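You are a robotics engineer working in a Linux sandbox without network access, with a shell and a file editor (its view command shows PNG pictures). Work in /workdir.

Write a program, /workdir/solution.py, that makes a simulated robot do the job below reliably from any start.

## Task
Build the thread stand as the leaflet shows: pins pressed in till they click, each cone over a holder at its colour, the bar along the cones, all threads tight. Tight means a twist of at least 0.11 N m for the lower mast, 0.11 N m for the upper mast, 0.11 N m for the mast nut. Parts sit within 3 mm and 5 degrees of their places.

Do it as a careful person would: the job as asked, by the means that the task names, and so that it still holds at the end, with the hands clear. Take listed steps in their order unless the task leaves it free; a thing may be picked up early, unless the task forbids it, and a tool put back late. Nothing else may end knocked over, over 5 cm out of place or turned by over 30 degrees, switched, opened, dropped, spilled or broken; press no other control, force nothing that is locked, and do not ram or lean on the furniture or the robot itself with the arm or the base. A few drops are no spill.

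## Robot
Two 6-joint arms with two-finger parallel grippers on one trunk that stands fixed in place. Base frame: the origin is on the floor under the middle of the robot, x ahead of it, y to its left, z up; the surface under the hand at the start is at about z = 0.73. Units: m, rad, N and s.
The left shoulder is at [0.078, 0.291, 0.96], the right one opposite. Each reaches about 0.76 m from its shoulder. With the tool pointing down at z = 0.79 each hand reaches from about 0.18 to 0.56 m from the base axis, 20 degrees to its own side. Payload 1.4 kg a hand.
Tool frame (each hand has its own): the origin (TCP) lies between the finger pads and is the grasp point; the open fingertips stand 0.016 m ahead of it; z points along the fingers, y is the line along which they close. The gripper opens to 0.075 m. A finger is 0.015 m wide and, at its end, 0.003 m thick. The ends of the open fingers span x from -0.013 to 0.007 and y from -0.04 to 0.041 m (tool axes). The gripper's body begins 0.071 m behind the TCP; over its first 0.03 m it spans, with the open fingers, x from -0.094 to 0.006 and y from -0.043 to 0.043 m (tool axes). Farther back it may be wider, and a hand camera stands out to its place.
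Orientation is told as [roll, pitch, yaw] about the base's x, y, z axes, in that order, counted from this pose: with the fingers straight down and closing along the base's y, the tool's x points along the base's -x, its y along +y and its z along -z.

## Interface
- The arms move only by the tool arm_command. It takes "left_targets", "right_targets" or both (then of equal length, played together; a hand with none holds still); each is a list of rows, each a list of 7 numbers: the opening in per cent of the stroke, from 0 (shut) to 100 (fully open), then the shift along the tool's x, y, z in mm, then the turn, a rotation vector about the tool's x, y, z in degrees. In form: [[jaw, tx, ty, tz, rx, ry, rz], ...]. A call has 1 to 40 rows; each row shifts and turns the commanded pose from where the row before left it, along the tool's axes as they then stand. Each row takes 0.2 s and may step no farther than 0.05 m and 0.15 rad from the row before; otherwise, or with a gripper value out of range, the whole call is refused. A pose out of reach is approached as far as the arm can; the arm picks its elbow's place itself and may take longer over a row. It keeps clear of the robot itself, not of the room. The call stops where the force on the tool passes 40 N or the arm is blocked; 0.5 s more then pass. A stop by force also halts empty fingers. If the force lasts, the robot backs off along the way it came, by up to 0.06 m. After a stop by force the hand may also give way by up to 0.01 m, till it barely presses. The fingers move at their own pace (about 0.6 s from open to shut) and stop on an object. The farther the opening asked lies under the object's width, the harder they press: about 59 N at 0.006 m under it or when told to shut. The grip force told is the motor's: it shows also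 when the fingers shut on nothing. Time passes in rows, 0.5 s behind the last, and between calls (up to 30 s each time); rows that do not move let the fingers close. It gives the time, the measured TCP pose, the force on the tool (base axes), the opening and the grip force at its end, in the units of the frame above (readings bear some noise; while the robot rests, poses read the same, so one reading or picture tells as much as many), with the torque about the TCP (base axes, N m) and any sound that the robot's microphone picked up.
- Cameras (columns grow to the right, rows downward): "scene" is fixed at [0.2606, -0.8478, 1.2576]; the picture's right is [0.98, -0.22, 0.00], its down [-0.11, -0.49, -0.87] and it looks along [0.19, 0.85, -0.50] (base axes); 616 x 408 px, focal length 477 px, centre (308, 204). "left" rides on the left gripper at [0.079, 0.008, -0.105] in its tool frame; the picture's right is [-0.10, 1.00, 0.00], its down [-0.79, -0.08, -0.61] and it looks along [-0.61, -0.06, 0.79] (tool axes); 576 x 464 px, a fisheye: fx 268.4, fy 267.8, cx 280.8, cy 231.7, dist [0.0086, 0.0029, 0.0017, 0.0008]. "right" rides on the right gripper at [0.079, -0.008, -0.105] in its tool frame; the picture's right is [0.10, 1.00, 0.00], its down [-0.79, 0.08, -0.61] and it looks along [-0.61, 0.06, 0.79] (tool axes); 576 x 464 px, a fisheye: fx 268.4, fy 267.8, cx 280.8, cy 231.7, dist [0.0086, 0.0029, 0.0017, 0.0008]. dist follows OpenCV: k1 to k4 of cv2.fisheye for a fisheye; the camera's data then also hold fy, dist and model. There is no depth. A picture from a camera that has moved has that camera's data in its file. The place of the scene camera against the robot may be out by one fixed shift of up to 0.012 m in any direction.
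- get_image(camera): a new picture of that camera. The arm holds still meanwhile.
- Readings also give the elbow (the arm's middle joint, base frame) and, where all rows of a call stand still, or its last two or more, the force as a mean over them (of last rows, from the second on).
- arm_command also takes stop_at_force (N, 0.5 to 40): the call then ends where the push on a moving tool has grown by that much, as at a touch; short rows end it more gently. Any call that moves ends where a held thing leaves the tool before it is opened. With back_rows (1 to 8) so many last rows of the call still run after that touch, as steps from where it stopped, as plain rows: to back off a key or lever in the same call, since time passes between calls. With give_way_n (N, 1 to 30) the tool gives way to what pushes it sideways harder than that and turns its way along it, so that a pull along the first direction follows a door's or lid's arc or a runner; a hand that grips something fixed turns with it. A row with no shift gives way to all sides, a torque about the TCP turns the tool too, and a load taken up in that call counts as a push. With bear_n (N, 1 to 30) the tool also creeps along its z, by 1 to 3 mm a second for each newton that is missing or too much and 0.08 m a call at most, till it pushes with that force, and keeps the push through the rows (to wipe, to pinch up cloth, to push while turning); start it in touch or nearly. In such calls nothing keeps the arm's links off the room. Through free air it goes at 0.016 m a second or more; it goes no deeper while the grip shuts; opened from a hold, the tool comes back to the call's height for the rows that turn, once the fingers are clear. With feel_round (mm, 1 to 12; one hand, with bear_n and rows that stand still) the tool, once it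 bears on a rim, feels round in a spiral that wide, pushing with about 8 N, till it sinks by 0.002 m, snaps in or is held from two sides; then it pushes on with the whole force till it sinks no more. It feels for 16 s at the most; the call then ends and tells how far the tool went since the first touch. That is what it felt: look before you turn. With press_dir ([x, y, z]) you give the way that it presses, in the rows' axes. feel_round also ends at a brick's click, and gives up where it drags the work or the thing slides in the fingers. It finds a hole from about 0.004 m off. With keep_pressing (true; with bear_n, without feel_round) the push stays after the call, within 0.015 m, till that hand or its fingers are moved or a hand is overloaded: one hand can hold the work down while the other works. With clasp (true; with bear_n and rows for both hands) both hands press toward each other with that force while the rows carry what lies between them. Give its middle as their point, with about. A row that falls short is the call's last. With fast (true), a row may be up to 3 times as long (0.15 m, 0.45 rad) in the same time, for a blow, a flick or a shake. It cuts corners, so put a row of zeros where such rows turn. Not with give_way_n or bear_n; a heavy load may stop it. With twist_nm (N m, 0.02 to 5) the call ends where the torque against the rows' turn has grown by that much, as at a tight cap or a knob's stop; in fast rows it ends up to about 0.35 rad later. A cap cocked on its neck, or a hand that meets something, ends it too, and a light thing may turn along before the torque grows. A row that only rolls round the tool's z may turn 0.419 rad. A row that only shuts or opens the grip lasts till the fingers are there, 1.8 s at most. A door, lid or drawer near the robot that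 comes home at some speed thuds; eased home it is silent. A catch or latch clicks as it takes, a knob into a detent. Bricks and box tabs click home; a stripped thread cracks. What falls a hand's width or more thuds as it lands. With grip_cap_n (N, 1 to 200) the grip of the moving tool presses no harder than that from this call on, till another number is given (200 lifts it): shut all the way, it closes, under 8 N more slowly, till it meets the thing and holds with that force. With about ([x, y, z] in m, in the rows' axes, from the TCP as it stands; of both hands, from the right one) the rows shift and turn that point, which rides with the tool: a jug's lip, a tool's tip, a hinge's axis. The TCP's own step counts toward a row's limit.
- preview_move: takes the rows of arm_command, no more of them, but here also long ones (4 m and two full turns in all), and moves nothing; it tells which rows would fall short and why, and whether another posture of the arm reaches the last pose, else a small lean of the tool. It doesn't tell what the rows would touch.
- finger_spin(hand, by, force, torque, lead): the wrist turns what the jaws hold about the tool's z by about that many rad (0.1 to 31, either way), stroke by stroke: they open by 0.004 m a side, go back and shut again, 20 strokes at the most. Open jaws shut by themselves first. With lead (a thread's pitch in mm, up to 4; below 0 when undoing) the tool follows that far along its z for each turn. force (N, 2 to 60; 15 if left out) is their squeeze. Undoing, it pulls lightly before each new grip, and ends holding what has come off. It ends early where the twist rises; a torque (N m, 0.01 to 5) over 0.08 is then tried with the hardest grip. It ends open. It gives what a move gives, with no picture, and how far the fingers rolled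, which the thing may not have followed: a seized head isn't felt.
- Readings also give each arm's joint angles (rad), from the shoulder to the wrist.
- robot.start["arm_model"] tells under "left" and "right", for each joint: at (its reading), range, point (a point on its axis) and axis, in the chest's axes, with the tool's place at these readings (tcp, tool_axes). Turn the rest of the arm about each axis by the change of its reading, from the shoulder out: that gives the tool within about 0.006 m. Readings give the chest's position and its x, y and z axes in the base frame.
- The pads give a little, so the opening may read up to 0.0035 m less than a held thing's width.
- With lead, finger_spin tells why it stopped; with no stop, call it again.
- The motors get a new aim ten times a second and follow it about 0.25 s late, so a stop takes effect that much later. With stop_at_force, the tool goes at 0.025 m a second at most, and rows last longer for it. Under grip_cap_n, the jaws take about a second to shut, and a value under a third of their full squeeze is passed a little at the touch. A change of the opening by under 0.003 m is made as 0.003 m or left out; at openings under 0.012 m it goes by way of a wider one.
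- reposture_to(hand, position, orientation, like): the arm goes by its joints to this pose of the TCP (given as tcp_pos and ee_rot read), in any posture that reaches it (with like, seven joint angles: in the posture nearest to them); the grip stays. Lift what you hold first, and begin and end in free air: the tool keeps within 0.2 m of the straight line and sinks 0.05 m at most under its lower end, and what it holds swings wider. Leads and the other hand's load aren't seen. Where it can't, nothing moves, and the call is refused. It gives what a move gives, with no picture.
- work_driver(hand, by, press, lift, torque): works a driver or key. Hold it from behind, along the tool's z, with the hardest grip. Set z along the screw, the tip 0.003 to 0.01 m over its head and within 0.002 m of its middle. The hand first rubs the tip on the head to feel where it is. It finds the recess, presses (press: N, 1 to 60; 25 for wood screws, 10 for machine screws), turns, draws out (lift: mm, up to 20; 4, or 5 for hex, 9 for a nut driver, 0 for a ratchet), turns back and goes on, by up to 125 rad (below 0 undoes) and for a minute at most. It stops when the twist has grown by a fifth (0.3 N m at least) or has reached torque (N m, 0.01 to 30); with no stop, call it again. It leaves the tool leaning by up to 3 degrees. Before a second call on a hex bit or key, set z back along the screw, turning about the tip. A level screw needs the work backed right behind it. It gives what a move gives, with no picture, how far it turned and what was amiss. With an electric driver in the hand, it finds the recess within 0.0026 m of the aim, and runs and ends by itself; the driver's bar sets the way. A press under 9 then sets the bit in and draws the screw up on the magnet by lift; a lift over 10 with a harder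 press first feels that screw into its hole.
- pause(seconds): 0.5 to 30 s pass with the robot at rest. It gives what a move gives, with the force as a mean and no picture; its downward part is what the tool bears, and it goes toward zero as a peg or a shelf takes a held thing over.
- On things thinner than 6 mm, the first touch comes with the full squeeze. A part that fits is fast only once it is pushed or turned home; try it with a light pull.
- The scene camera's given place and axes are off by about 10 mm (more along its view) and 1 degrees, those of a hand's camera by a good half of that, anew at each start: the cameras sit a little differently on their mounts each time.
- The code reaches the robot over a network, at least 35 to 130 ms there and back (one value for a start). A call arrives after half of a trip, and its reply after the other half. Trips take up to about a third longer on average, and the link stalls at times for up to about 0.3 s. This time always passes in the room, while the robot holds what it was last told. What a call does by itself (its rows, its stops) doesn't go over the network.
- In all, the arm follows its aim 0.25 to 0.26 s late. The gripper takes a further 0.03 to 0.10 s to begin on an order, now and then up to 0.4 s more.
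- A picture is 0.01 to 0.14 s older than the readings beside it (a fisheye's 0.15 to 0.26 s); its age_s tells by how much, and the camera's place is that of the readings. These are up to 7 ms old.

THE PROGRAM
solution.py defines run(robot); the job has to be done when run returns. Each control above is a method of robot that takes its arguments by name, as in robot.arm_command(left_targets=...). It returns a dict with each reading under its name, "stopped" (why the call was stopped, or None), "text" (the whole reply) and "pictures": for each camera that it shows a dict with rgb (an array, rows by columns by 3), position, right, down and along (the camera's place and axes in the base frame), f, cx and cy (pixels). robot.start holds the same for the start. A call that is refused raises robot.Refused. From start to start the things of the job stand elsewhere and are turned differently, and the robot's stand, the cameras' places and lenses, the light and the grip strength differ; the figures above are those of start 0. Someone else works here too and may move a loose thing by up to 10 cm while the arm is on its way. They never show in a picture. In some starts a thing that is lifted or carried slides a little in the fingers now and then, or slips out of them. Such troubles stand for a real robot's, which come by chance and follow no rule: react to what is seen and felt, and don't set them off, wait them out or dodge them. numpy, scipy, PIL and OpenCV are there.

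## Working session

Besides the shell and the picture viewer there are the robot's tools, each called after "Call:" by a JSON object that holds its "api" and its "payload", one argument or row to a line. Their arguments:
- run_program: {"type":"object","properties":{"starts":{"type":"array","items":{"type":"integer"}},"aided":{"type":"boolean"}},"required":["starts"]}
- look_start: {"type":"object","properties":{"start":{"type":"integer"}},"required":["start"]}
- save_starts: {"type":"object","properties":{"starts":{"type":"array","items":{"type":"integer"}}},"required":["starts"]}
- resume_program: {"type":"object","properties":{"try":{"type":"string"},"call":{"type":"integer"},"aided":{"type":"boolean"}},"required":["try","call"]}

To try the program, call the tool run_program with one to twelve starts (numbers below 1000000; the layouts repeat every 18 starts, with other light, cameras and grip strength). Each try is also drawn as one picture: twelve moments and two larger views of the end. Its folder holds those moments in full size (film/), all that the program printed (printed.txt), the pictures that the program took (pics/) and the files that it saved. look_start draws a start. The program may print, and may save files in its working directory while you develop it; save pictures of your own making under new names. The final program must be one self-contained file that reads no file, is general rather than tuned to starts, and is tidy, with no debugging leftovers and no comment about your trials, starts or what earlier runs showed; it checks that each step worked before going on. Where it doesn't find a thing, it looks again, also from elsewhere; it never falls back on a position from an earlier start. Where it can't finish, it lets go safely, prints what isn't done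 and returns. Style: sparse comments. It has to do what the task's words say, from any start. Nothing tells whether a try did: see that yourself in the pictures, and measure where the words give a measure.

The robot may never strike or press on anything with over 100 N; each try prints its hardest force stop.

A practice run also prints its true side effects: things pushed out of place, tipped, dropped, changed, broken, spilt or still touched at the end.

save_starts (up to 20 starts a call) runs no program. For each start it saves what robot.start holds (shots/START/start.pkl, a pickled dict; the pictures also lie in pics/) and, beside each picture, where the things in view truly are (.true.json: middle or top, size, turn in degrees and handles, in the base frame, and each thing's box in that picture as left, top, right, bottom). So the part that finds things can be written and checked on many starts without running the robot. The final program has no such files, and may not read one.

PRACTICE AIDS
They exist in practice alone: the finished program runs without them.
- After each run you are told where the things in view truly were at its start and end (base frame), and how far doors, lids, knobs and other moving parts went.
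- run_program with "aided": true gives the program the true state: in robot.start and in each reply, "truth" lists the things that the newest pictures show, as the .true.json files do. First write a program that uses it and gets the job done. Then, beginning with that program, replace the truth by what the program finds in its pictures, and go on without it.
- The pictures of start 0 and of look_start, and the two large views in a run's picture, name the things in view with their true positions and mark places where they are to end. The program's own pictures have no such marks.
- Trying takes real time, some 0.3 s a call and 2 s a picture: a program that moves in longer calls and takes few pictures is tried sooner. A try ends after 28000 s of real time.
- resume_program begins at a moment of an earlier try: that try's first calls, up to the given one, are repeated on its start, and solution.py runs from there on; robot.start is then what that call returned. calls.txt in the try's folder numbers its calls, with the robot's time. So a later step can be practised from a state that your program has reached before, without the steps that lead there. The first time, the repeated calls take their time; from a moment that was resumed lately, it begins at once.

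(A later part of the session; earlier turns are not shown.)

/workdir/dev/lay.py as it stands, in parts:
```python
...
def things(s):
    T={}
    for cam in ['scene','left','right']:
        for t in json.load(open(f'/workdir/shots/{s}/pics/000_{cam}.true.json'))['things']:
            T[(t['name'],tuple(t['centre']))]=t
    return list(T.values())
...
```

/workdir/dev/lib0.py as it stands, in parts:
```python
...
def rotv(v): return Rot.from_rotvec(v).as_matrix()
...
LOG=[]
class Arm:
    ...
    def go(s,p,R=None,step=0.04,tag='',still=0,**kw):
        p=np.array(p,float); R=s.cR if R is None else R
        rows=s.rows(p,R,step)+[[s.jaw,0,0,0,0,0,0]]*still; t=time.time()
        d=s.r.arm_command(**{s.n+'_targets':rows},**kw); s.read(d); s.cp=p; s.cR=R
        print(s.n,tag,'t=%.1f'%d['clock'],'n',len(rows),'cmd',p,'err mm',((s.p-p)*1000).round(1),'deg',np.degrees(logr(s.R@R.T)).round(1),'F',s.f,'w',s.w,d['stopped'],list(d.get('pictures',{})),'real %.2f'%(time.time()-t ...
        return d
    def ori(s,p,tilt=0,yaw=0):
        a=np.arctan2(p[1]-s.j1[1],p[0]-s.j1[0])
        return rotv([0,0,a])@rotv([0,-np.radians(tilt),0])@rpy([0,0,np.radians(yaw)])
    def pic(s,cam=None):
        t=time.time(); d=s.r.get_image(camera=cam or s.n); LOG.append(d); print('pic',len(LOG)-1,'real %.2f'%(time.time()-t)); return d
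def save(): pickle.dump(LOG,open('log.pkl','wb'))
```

Call:
{"api": "run_program", "payload": {
  "starts": [0],
  "aided": true
}}

```text
start 0: the program ran to its end; ended at 39 s after 47 calls; force stops 0; side effects: none; picture: runs/003_start0/film.png
truly, at the start (base frame, m): cone stand base middle [0.63, -0.038, 0.749], turned 85.0 degrees; cone holder middle [0.468, 0.385, 0.748], turned 102.0 degrees; brown thread cone middle [0.496, -0.423, 0.785], turned -168.0 degrees; cone holder middle [0.334, 0.197, 0.748], turned -62.0 degrees; blue thread cone middle [0.327, -0.35, 0.785], turned 153.0 degrees; cone holder middle [0.296, 0.125, 0.748], turned -77.0 degrees; black thread cone middle [0.56, -0.321, 0.785], turned -21.0 degrees; cone holder middle [0.342, -0.003, 0.748], turned -175.0 degrees; red thread cone middle [0.393, -0.447, 0.785], turned 16.0 degrees; thread guide bar middle [0.432, -0.061, 0.736], turned -84.0 degrees; spool pin middle [0.47, 0.312, 0.776], turned -14.0 degrees; spool pin middle [0.46, 0.269, 0.776], turned -14.0 degrees; spool pin middle [0.449, 0.227, 0.776], turned -14.0 degrees; spool pin middle [0.439, 0.184, 0.776], turned -14.0 degrees; lower mast middle [0.551, 0.269, 0.807], turned 25.0 degrees; upper mast middle [0.576, 0.215, 0.804], turned 25.0 degrees
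truly, at the end (base frame, m): cone stand base middle [0.63, -0.038, 0.749], turned 85.0 degrees; cone holder middle [0.468, 0.385, 0.748], turned 102.0 degrees; brown thread cone middle [0.496, -0.423, 0.785], turned -168.0 degrees; cone holder middle [0.334, 0.197, 0.748], turned -62.0 degrees; blue thread cone middle [0.327, -0.35, 0.785], turned 153.0 degrees; cone holder middle [0.296, 0.125, 0.748], turned -77.0 degrees; black thread cone middle [0.56, -0.321, 0.785], turned -21.0 degrees; cone holder middle [0.342, -0.003, 0.748], turned -175.0 degrees; red thread cone middle [0.393, -0.447, 0.785], turned 16.0 degrees; thread guide bar middle [0.432, -0.061, 0.736], turned -84.0 degrees; spool pin middle [0.47, 0.312, 0.776], turned -14.0 degrees; spool pin middle [0.46, 0.269, 0.776], turned -14.0 degrees; spool pin middle [0.449, 0.227, 0.776], turned -14.0 degrees; spool pin middle [0.439, 0.184, 0.776], turned -14.0 degrees; lower mast middle [0.551, 0.269, 0.807], turned 25.0 degrees; upper mast middle [0.576, 0.215, 0.804], turned 25.0 degrees
[0.316, 0.018, 0.012], 'yaw': -84.0, 'tilt': 0, 'foot_top_z': [0.73, 0.742]}, {'name': 'spool pin', 'centre': [0.47, 0.312, 0.776], 'size': [0.008, 0.008, 0.08], 'yaw': -14.0, 'tilt': 0, 'foot_top_z': [0.736, 0.816]}, {'name': 'spool pin', 'centre': [0.46, 0.269, 0.776], 'size': [0.008, 0.008, 0.08], 'yaw': -14.0, 'tilt': 0, 'foot_top_z': [0.736, 0.816]}, {'name': 'spool pin', 'centre': [0.449, 0.227, 0.776], 'size': [0.008, 0.008, 0.08], 'yaw': -14.0, 'tilt': 0, 'foot_top_z': [0.736, 0.816]}, {'name': 'spool pin', 'centre': [0.439, 0.184, 0.776], 'size': [0.008, 0.008, 0.08], 'yaw': -14.0, 'tilt': 0, 'foot_top_z': [0.736, 0.816]}, {'name': 'lower mast', 'centre': [0.551, 0.269, 0.807], 'size': [0.018, 0.018, 0.122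], 'yaw': 25.0, 'tilt': 0, 'foot_top_z': [0.746, 0.868]}, {'name': 'upper mast', 'centre': [0.576, 0.215, 0.804], 'size': [0.018, 0.018, 0.116], 'yaw': 25.0, 'tilt': 0, 'foot_top_z': [0.746, 0.862]}]}
left  t=21.3 n 3 cmd [0.5  0.25 0.92] err mm [-5.2 -0.5  0.3] deg [ 0.4  0.7 -0.3] F [-4.1 -0.6 -0.7] w 0.0749 None [] real 0.31
pic 1 real 0.54
left  t=22.9 n 5 cmd [0.33 0.17 0.92] err mm [6.8 2.1 1.2] deg [-0.  -0.3  0.1] F [ 1.2 -0.2  0.3] w 0.0749 None [] real 0.38
left  t=23.9 n 2 cmd [0.33 0.17 0.84] err mm [4.1 1.5 5.6] deg [-0.2 -0.5 -0.1] F [0.8 0.3 1.3] w 0.0749 None [] real 0.32
pic 2 real 0.76
left  t=25.7 n 6 cmd [0.5  0.05 0.88] err mm [-2.6  5.1  1.3] deg [0.4 0.3 0.2] F [-6.9  3.6  0.2] w 0.0749 None [] real 0.46
pic 3 real 0.62
left  t=26.9 n 3 cmd [0.57 0.   0.83] err mm [-2.   5.7  4. ] deg [0.3 0.2 0.4] F [-2.7  2.7  1.2] w 0.0749 None [] real 0.31
pic 4 real 0.61
left  t=28.6 n 5 cmd [0.65 0.05 0.95] err mm [-1.8 -4.4 -1.2] deg [-0.1 -0.2 -0.7] F [-6.3  2.8 -1.6] w 0.0749 None [] real 0.35
pic 5 real 0.62
left  t=30.4 n 4 cmd [0.65 0.05 0.95] err mm [-1.6 -3.9 -0.9] deg [-0.1 -0.2 -0.7] F [-2.5  1.5  0. ] w 0.0 None [] real 0.39
pic 6 real 0.50
left  t=33.2 n 11 cmd [0.3  0.25 0.98] err mm [ 4.3 -1.6  0.9] deg [ 0.3 -0.6  0.3] F [ 0.7 -0.5 -0.2] w 0.0 None [] real 0.73
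pic 7 real 0.57
right  t=35.1 n 6 cmd [ 0.48 -0.08  0.85] err mm [-5.6 -2.2  0.2] deg [-0.5  0.3  0. ] F [-9.5 -3.2 -0.5] w 0.0749 None [] real 0.43
pic 8 real 0.63
pic 9 real 0.29
right  t=36.2 n 2 cmd [ 0.48 -0.08  0.93] err mm [ -1.4  -0.1 -13.7] deg [-0.8  1.   0. ] F [-5.1 -2.2 -2.8] w 0.0749 None [] real 0.31
right  t=38.5 n 8 cmd [ 0.35 -0.35  0.92] err mm [ 2.8  1.1 -0.8] deg [-0.3 -0.3 -0.4] F [ 4.  -0.5  0.7] w 0.0749 None [] real 0.63
pic 10 real 0.63
```

```bash
cd /workdir; ls runs/003_start0 runs/003_start0/*/; cut -c1-420 runs/003_start0/printed.txt | head -90; head -5 runs/003_start0/calls.txt | cut -c1-300
cat > dev/show.py <<'E'
import sys, cv2, numpy as np, glob
# show.py out cols scale files...
out=sys.argv[1]; cols=int(sys.argv[2]); sc=float(sys.argv[3]); ims=[]
for f in sys.argv[4:]:
    im=cv2.imread(f); c=np.zeros((464,616 if any('scene' in g or 'film' in g for g in sys.argv[4:]) else 576,3),np.uint8)
    if im.shape[0]>c.shape[0] or im.shape[1]>c.shape[1]:
        k=min(c.shape[0]/im.shape[0],c.shape[1]/im.shape[1]); im=cv2.resize(im,None,fx=k,fy=k,interpolation=cv2.INTER_AREA)
    c[:im.shape[0],:im.shape[1]]=im[:c.shape[0],:c.shape[1]]
    c=cv2.resize(c,None,fx=sc,fy=sc,interpolation=cv2.INTER_CUBIC if sc>1 else cv2.INTER_AREA)
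    cv2.putText(c,f.split('/')[-1][:-4],(5,16),0,.5,(0,255,255),1); ims.append(c)
while len(ims)%cols: ims.append(ims[0]*0)
cv2.imwrite(out,np.vstack([np.hstack(ims[i:i+cols]) for i in range(0,len(ims),cols)]))
E
```

```text
runs/003_start0:
calls.txt
film
film.png
log.pkl
pics
printed.txt
solution.py

runs/003_start0/film/:
00_0s.png
01_6s.png
02_6s.png
03_11s.png
04_16s.png
05_23s.png
06_23s.png
07_29s.png
08_35s.png
09_35s.png
10_35s.png
11_39s.png

runs/003_start0/pics/:
000_left.json
000_left.png
000_right.json
000_right.png
000_scene.json
000_scene.png
029_left.json
029_left.png
031_left.json
031_left.png
035_left.json
035_left.png
037_left.json
037_left.png
039_left.json
039_left.png
042_left.json
042_left.png
044_left.json
044_left.png
046_left.json
046_left.png
049_right.json
049_right.png
050_scene.json
050_scene.png
053_right.json
053_right.png
/workdir/runs/003_start0 ['stopped', 'text', 'clock', 'left_tcp_pos', 'left_ee_rot', 'left_contact_force', 'left_moment', 'left_grip_width', 'left_grip_force', 'left_joint angles', 'left_elbow', 'right_tcp_pos', 'right_ee_rot', 'right_contact_force', 'right_moment', 'right_grip_width', 'right_grip_force', 'right_joint angles', 'right_elbow', 'chest position', 'chest axes', 'truth', 'pictures', 'arm_model']
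left  t=1.0 n 2 cmd [0.2923 0.1607 0.9662] err mm [ 0.  -0.9  1.1] deg [ 0.1  0.3 -0.1] F [ 4.4 -1.4  1.7] w 0.0749 None [] real 0.30
clock: 1.0
left_tcp_pos: [0.2923, 0.1598, 0.9673]
left_ee_rot: [-0.007, 0.005, -0.002]
left_contact_force: [4.4, -1.4, 1.7]
left_moment: [0.01, 0.11, -0.04]
left_grip_width: 0.0749
left_grip_force: 0.1
left_joint angles: [0.466, 0.145, 0.0, 1.721, 1.278, 1.562, 0.464]
left_elbow: [0.112, 0.2741, 1.2209]
right_tcp_pos: [0.3089, -0.1184, 0.9952]
right_ee_rot: [-0.003, 0.014, 0.003]
right_contact_force: [0.2, -0.2, 0.3]
right_moment: [0.03, 0.02, 0.02]
right_grip_width: 0.0749
right_grip_force: 0.0
right_joint angles: [0.553, 0.295, 0.0, 1.428, 1.433, 1.566, 0.55]
right_elbow: [0.1419, -0.249, 1.2129]
left joints allow a turn about the tool's z of: [2.618, -1.571]
chest position: [0.0, 0.0001, 0.9599]
chest axes: [[1.0, 0.0, 0.0], [0.0, 1.0, 0.0], [0.0, 0.0, 1.0]]
left  t=1.7 n 1 cmd [0.2923 0.1607 0.9662] err mm [-0.6 -0.6  0.2] deg [ 0.2  0.4 -0.1] F [ 3.8 -1.1  1. ] w 0.0749 None [] real 0.19
left  t=2.5 n 1 cmd [0.2923 0.1607 0.9662] err mm [-0.6 -0.6  0.2] deg [ 0.2  0.4 -0.1] F [ 3.2 -0.9  1.2] w 0.0749 None [] real 0.20
left  t=3.3 n 1 cmd [0.2923 0.1607 0.9662] err mm [-0.6 -0.5  0.1] deg [ 0.2  0.4 -0.1] F [ 3.1 -0.8  1.6] w 0.0749 None [] real 0.20
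left  t=4.0 n 1 cmd [0.2933 0.1607 0.9662] err mm [-1.5 -0.2  0.1] deg [ 0.2  0.4 -0.1] F [ 0.4  0.4 -0.2] w 0.0749 None [] real 0.20
left  t=4.8 n 1 cmd [0.2943 0.1607 0.9662] err mm [-1.8 -0.1 -0.3] deg [0.2 0.4 0.1] F [0.  0.5 0.1] w 0.0749 None [] real 0.22
left  t=5.6 n 1 cmd [0.2953 0.1607 0.9662] err mm [-2.5  0.4 -0.2] deg [0.2 0.4 0.1] F [-1.  -0.5 -1.3] w 0.0749 None [] real 0.18
left  t=6.4 n 1 cmd [0.2963 0.1607 0.9662] err mm [-3.5  0.4 -0.2] deg [0.2 0.4 0.1] F [-3.5  0.9 -1.7] w 0.0749 None [] real 0.37
left  t=7.1 n 1 cmd [0.2953 0.1607 0.9662] err mm [-2.5  0.3 -0.2] deg [0.2 0.4 0.1] F [-2.4  0.5 -0.6] w 0.0749 None [] real 0.21
left  t=7.9 n 1 cmd [0.2943 0.1607 0.9662] err mm [-1.5  0.3 -0.2] deg [0.2 0.3 0.1] F [-0.6 -1.  -0.5] w 0.0749 None [] real 0.21
left  t=8.7 n 1 cmd [0.2933 0.1607 0.9662] err mm [-0.6  0.1 -0.1] deg [0.2 0.3 0.1] F [ 1.1 -0.5  1.3] w 0.0749 None [] real 0.21
left  t=9.4 n 1 cmd [0.2923 0.1607 0.9662] err mm [ 0.4  0.1 -0.1] deg [0.2 0.3 0.1] F [ 0.8 -1.   1. ] w 0.0749 None [] real 0.19
left  t=10.2 n 1 cmd [0.2923 0.1617 0.9662] err mm [ 0.4 -0.6 -0.1] deg [0.1 0.3 0.1] F [ 2.7 -1.6  1.1] w 0.0749 None [] real 0.20
left  t=11.0 n 1 cmd [0.2923 0.1627 0.9662] err mm [ 0.5 -1.5 -0.1] deg [0.2 0.3 0.1] F [ 2.  -2.1  1.8] w 0.0749 None [] real 0.19
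left  t=11.7 n 1 cmd [0.2923 0.1637 0.9662] err mm [ 0.5 -2.1 -0.2] deg [0.2 0.4 0.1] F [ 2.5 -2.6  1.9] w 0.0749 None [] real 0.29
left  t=12.5 n 1 cmd [0.2923 0.1647 0.9662] err mm [-0.6 -2.5 -1. ] deg [0.2 0.5 0.1] F [ 3.2 -2.8  1. ] w 0.0749 None [] real 0.21
left  t=13.3 n 1 cmd [0.2923 0.1647 0.9672] err mm [-0.5 -2.2 -2. ] deg [0.2 0.5 0.1] F [ 2.9 -4.1  1.6] w 0.0749 None [] real 0.20
left  t=14.0 n 1 cmd [0.2923 0.1647 0.9682] err mm [-0.6 -2.  -2.9] deg [0.2 0.5 0.1] F [ 0.9 -1.7 -0.2] w 0.0749 None [] real 0.20
left  t=14.8 n 1 cmd [0.2923 0.1647 0.9692] err mm [-0.7 -1.6 -3.4] deg [0.2 0.5 0.1] F [ 1.5 -1.7 -0.7] w 0.0749 None [] real 0.22
left  t=15.6 n 1 cmd [0.2923 0.1647 0.9702] err mm [-0.6 -1.6 -4.4] deg [0.2 0.5 0.1] F [ 1.3 -1.9 -1.2] w 0.0749 None [] real 0.18
left  t=16.4 n 1 cmd [0.2923 0.1647 0.9692] err mm [-0.4 -1.7 -3.5] deg [0.2 0.4 0.1] F [-1.  -0.9 -1.1] w 0.0749 None [] real 0.19
left  t=17.1 n 1 cmd [0.2923 0.1647 0.9682] err mm [-0.4 -1.8 -2.4] deg [0.2 0.4 0.1] F [ 1.8 -1.4  0.3] w 0.0749 None [] real 0.29
left  t=17.9 n 1 cmd [0.2923 0.1647 0.9672] err mm [-0.1 -1.3 -1.3] deg [0.2 0.4 0.1] F [ 1.6 -3.1  1.1] w 0.0749 None [] real 0.19
left  t=18.6 n 1 cmd [0.2923 0.1647 0.9662] err mm [ 0.  -1.5 -0.6] deg [0.2 0.3 0.1] F [ 2.3 -2.2  1.1] w 0.0749 None [] real 0.19
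left  t=20.0 n 4 cmd [0.4  0.25 0.9 ] err mm [-0.3  2.6  4.5] deg [ 0.1 -0.7  0.1] F [ 1.7 -1.7  2.9] w 0.0749 None [] real 0.35
pic 0 real 0.69
taken
{'stopped': None, 'taken': '', 'truth': [{'name': 'cone stand base', 'centre': [0.63, -0.038, 0.749], 'size': [0.39, 0.111, 0.039], 'yaw': 85.0, 'tilt': 0, 'foot_top_z': [0.73, 0.769]}, {'name': 'cone holder', 'centre': [0.468, 0.385, 0.748], 'size': [0.044, 0.044, 0.037], 'yaw': 102.0, 'tilt': 0, 'foot_top_z': [0.73, 0.767]}, {'name': 'brown thread cone', 'centre': [0.496, -0.423, 0.785], 'size': [0.058, 0.058, 0.11
left  t=21.3 n 3 cmd [0.5  0.25 0.92] err mm [-5.2 -0.5  0.3] deg [ 0.4  0.7 -0.3] F [-4.1 -0.6 -0.7] w 0.0749 None [] real 0.31
pic 1 real 0.54
left  t=22.9 n 5 cmd [0.33 0.17 0.92] err mm [6.8 2.1 1.2] deg [-0.  -0.3  0.1] F [ 1.2 -0.2  0.3] w 0.0749 None [] real 0.38
left  t=23.9 n 2 cmd [0.33 0.17 0.84] err mm [4.1 1.5 5.6] deg [-0.2 -0.5 -0.1] F [0.8 0.3 1.3] w 0.0749 None [] real 0.32
pic 2 real 0.76
left  t=25.7 n 6 cmd [0.5  0.05 0.88] err mm [-2.6  5.1  1.3] deg [0.4 0.3 0.2] F [-6.9  3.6  0.2] w 0.0749 None [] real 0.46
pic 3 real 0.62
left  t=26.9 n 3 cmd [0.57 0.   0.83] err mm [-2.   5.7  4. ] deg [0.3 0.2 0.4] F [-2.7  2.7  1.2] w 0.0749 None [] real 0.31
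pic 4 real 0.61
left  t=28.6 n 5 cmd [0.65 0.05 0.95] err mm [-1.8 -4.4 -1.2] deg [-0.1 -0.2 -0.7] F [-6.3  2.8 -1.6] w 0.0749 None [] real 0.35
pic 5 real 0.62
left  t=30.4 n 4 cmd [0.65 0.05 0.95] err mm [-1.6 -3.9 -0.9] deg [-0.1 -0.2 -0.7] F [-2.5  1.5  0. ] w 0.0 None [] real 0.39
pic 6 real 0.50
left  t=33.2 n 11 cmd [0.3  0.25 0.98] err mm [ 4.3 -1.6  0.9] deg [ 0.3 -0.6  0.3] F [ 0.7 -0.5 -0.2] w 0.0 None [] real 0.73
pic 7 real 0.57
right  t=35.1 n 6 cmd [ 0.48 -0.08  0.85] err mm [-5.6 -2.2  0.2] deg [-0.5  0.3  0. ] F [-9.5 -3.2 -0.5] w 0.0749 None [] real 0.43
pic 8 real 0.63
pic 9 real 0.29
right  t=36.2 n 2 cmd [ 0.48 -0.08  0.93] err mm [ -1.4  -0.1 -13.7] deg [-0.8  1.   0. ] F [-5.1 -2.2 -2.8] w 0.0749 None [] real 0.31
right  t=38.5 n 8 cmd [ 0.35 -0.35  0.92] err mm [ 2.8  1.1 -0.8] deg [-0.3 -0.3 -0.4] F [ 4.  -0.5  0.7] w 0.0749 None [] real 0.63
pic 10 real 0.63
1 1.0 s arm_command
2 1.7 s arm_command
3 2.5 s arm_command
4 3.3 s arm_command
5 4.0 s arm_command
```

```bash
cd /workdir; P=runs/003_start0/pics; python3 dev/show.py v/a.png 3 1.1 $P/029_left.png $P/031_left.png $P/035_left.png $P/037_left.png $P/039_left.png $P/042_left.png $P/044_left.png $P/049_right.png $P/053_right.png
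```

```text
(no output)
```

View /workdir/v/a.png

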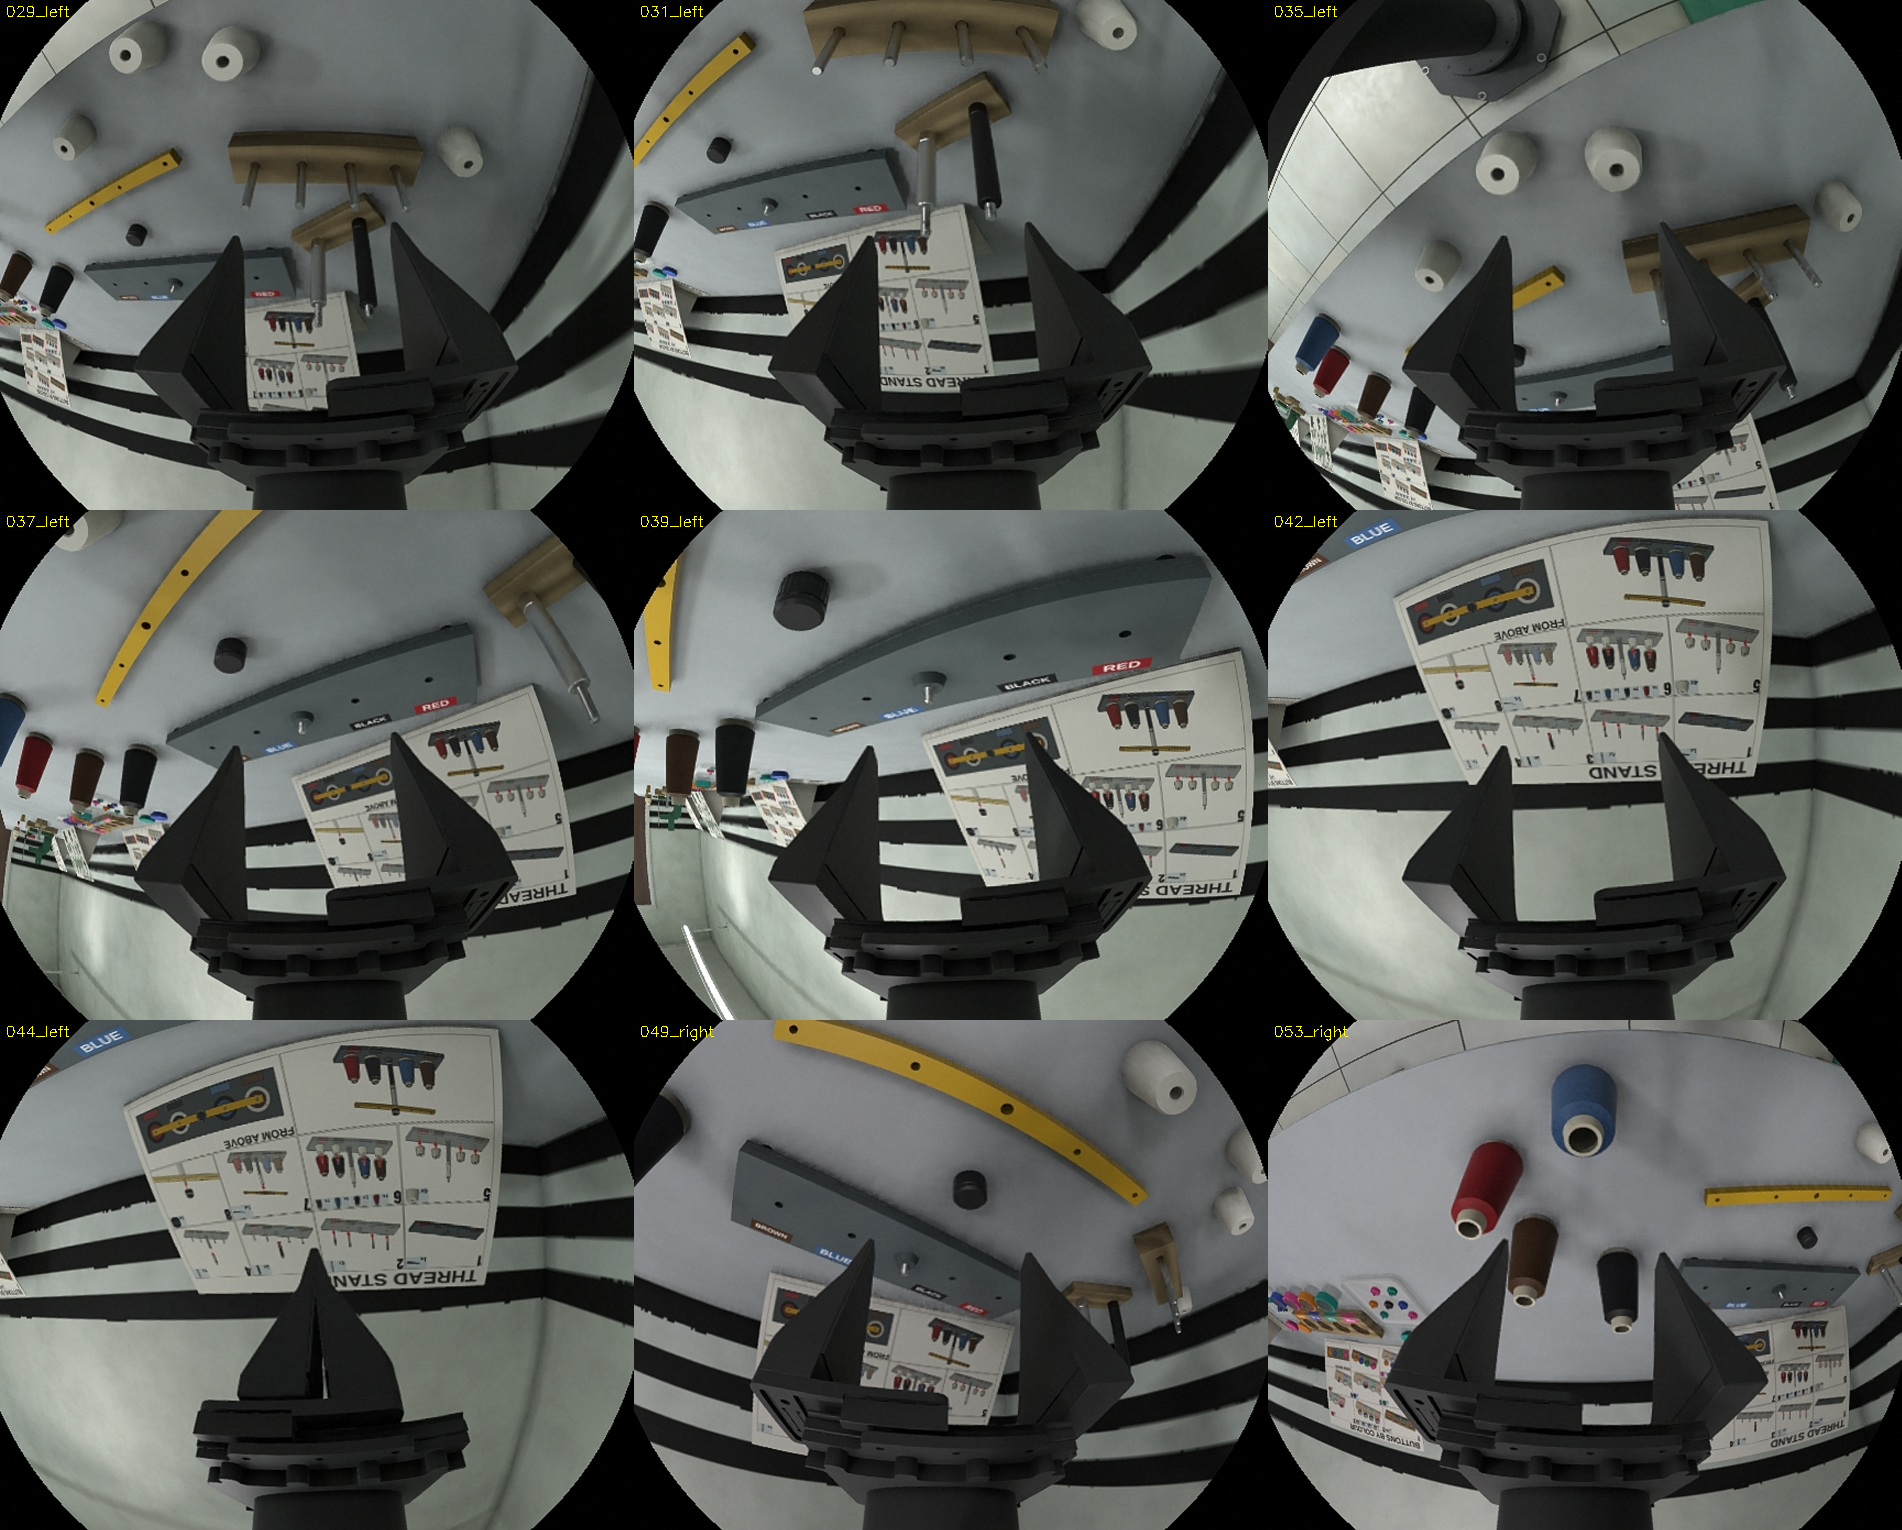

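```bash
cd /workdir; P=runs/003_start0/pics; python3 - <<'E'
import cv2,numpy as np
P='/workdir/runs/003_start0/pics/'
def crop(f,x,y,w,h,k,g=1.0):
    im=cv2.imread(P+f)[y:y+h,x:x+w]; im=(255*(im/255.)**g).astype(np.uint8)
    return cv2.resize(im,None,fx=k,fy=k,interpolation=cv2.INTER_CUBIC)
a=crop('039_left.png',100,30,440,190,4,.7)
b=crop('031_left.png',150,0,220,220,4,.7); c=crop('042_left.png',110,0,350,250,2.5)
c=cv2.resize(c,(880,629)); c=np.vstack([c[::-1,::-1],np.zeros((251,880,3),np.uint8)])
cv2.imwrite('/workdir/v/a.png',np.vstack([a,np.hstack([b,c])]))
E
```

```text
(no output)
```

View /workdir/v/a.png

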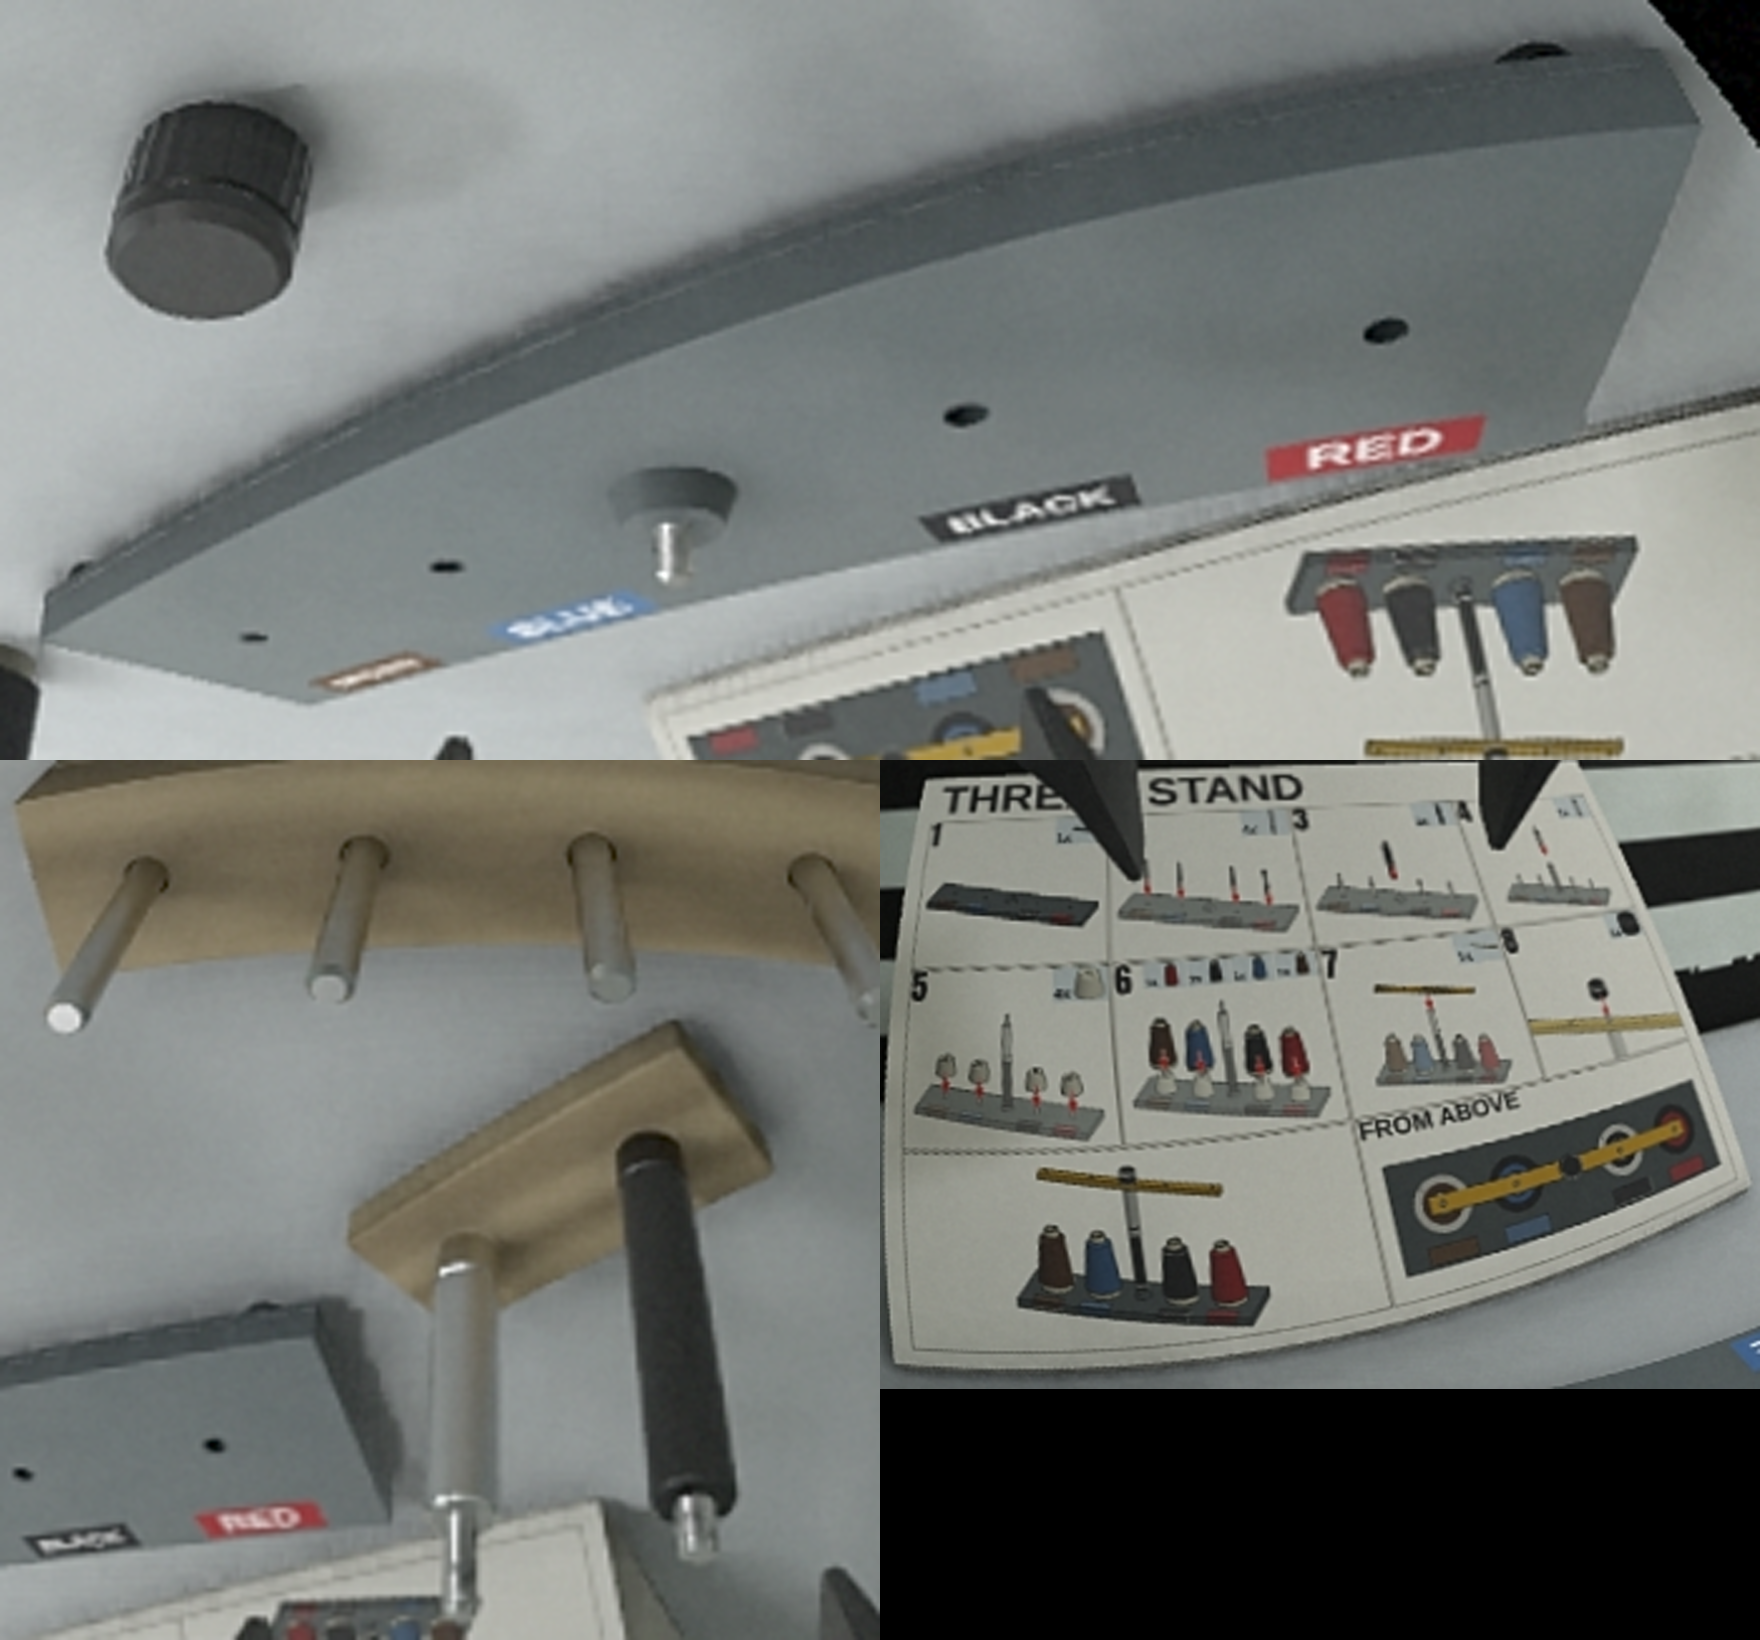

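```bash
cd /workdir; python3 - <<'E'
import sys; sys.path.insert(0,'dev')
from lay import things
S={}
for s in range(18):
    for t in things(s): S.setdefault(t['name'],set()).add((tuple(t['size']),tuple(t['foot_top_z'])))
for k,v in S.items(): print(k,v)
E
cat >> dev/lib0.py <<'E'
class Kin:
    def __init__(s,m,chest):
        i=[0,1,3,4,5,6]
        s.q0=np.array(m['at'])[i]; s.lim=np.array(m['range'])[i]
        s.pt=np.array(m['point'])[i]+chest; s.ax=np.array(m['axis'])[i]; s.ax/=np.linalg.norm(s.ax,axis=1)[:,None]
        s.p=np.array(m['tcp'])+chest; s.R=np.array(m['tool_axes']).T
    def fk(s,q,full=False):
        R=np.eye(3); t=np.zeros(3); P=[];A=[]
        for k in range(6):
            P.append(R@s.pt[k]+t); A.append(R@s.ax[k])
            Q=rotv(s.ax[k]*(q[k]-s.q0[k])); t=t+R@(s.pt[k]-Q@s.pt[k]); R=R@Q
        p=R@s.p+t; R=R@s.R
        return (p,R,np.array(P),np.array(A)) if full else (p,R)
    def ik(s,p,R,q=None):
        q=s.q0.copy() if q is None else q.copy()
        for it in range(40):
            pp,RR,P,A=s.fk(q,True)
            e=np.r_[p-pp,0.3*Rot.from_matrix(R@RR.T).as_rotvec()]
            if np.linalg.norm(e)<1e-4: break
            J=np.vstack([np.cross(A,pp-P).T,0.3*A.T])
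            dq=J.T@np.linalg.solve(J@J.T+1e-4*np.eye(6),e)
            q=np.clip(q+dq*min(1,0.4/np.abs(dq).max()),s.lim[:,0]+.05,s.lim[:,1]-.05)
        return q,np.linalg.norm(e)
E
cat > dev/exp2.py <<'E'
def run(robot):
    rng=np.random.default_rng(0)
    A={n:Arm(robot,n) for n in('left','right')}
    base=[np.array(t['centre']) for t in robot.start['truth'] if 'base' in t['name']][0]
    LOG.append(dict(robot.start))
    for n,sg in(('left',1),('right',-1)):
        o=A['right' if n=='left' else 'left']; p=[0.25,-sg*0.42,1.0]; o.go(p,o.ori(p,10))
        a=A[n]; K=Kin(robot.start['arm_model'][n],np.array(robot.start['chest position']))
        k=0
        while k<45:
            tilt=rng.uniform(-5,40); yaw=rng.uniform(-100,100) if k%2 else rng.uniform(-40,40)
            look=base+[rng.uniform(-.04,.04),rng.uniform(-.12,.12),0]
            R=a.ori(look,tilt,yaw)@rotv([rng.uniform(-.25,.25),0,0])
            v=R@np.array([-.4,0,.92]); z=rng.uniform(.83,.97)
            if v[2]>-.45: continue
            p=look-v*(z-.75)/-v[2]
            cam=p+R@[.079,0,-.105]
            if min(cam[2]-.03,p[2])<(.89 if max(abs(p[1]),abs(cam[1]))>.13 else .80): continue
            if K.ik(p,R)[1]>1e-3: continue
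            top=max(p[2],a.cp[2],.90)
            if a.cp[2]<top-.01: a.go([a.cp[0],a.cp[1],top])
            a.go([p[0],p[1],top],R); d=a.go(p,still=2); k+=1
            im=a.pic(); im['state']=d; im['arm']=n; im['cmd']=(p,R)
            if k%5==0:
                for j in range(3):
                    d=a.go(a.cp+rng.normal(0,.008,3),still=2); im=a.pic(); im['state']=d; im['arm']=n; im['cmd']=(a.cp,R)
        a.go([a.cp[0],a.cp[1],.95])
    save()
E
cat dev/lib0.py dev/exp2.py > solution.py
```

```text
cone stand base {((0.39, 0.111, 0.039), (0.73, 0.769))}
cone holder {((0.044, 0.044, 0.037), (0.73, 0.767))}
brown thread cone {((0.058, 0.058, 0.11), (0.73, 0.84))}
blue thread cone {((0.058, 0.058, 0.11), (0.73, 0.84))}
black thread cone {((0.058, 0.058, 0.11), (0.73, 0.84))}
red thread cone {((0.058, 0.058, 0.11), (0.73, 0.84))}
thread guide bar {((0.316, 0.018, 0.012), (0.73, 0.742))}
spool pin {((0.008, 0.008, 0.08), (0.736, 0.816))}
lower mast {((0.018, 0.018, 0.122), (0.746, 0.868))}
upper mast {((0.018, 0.018, 0.116), (0.746, 0.862))}
```

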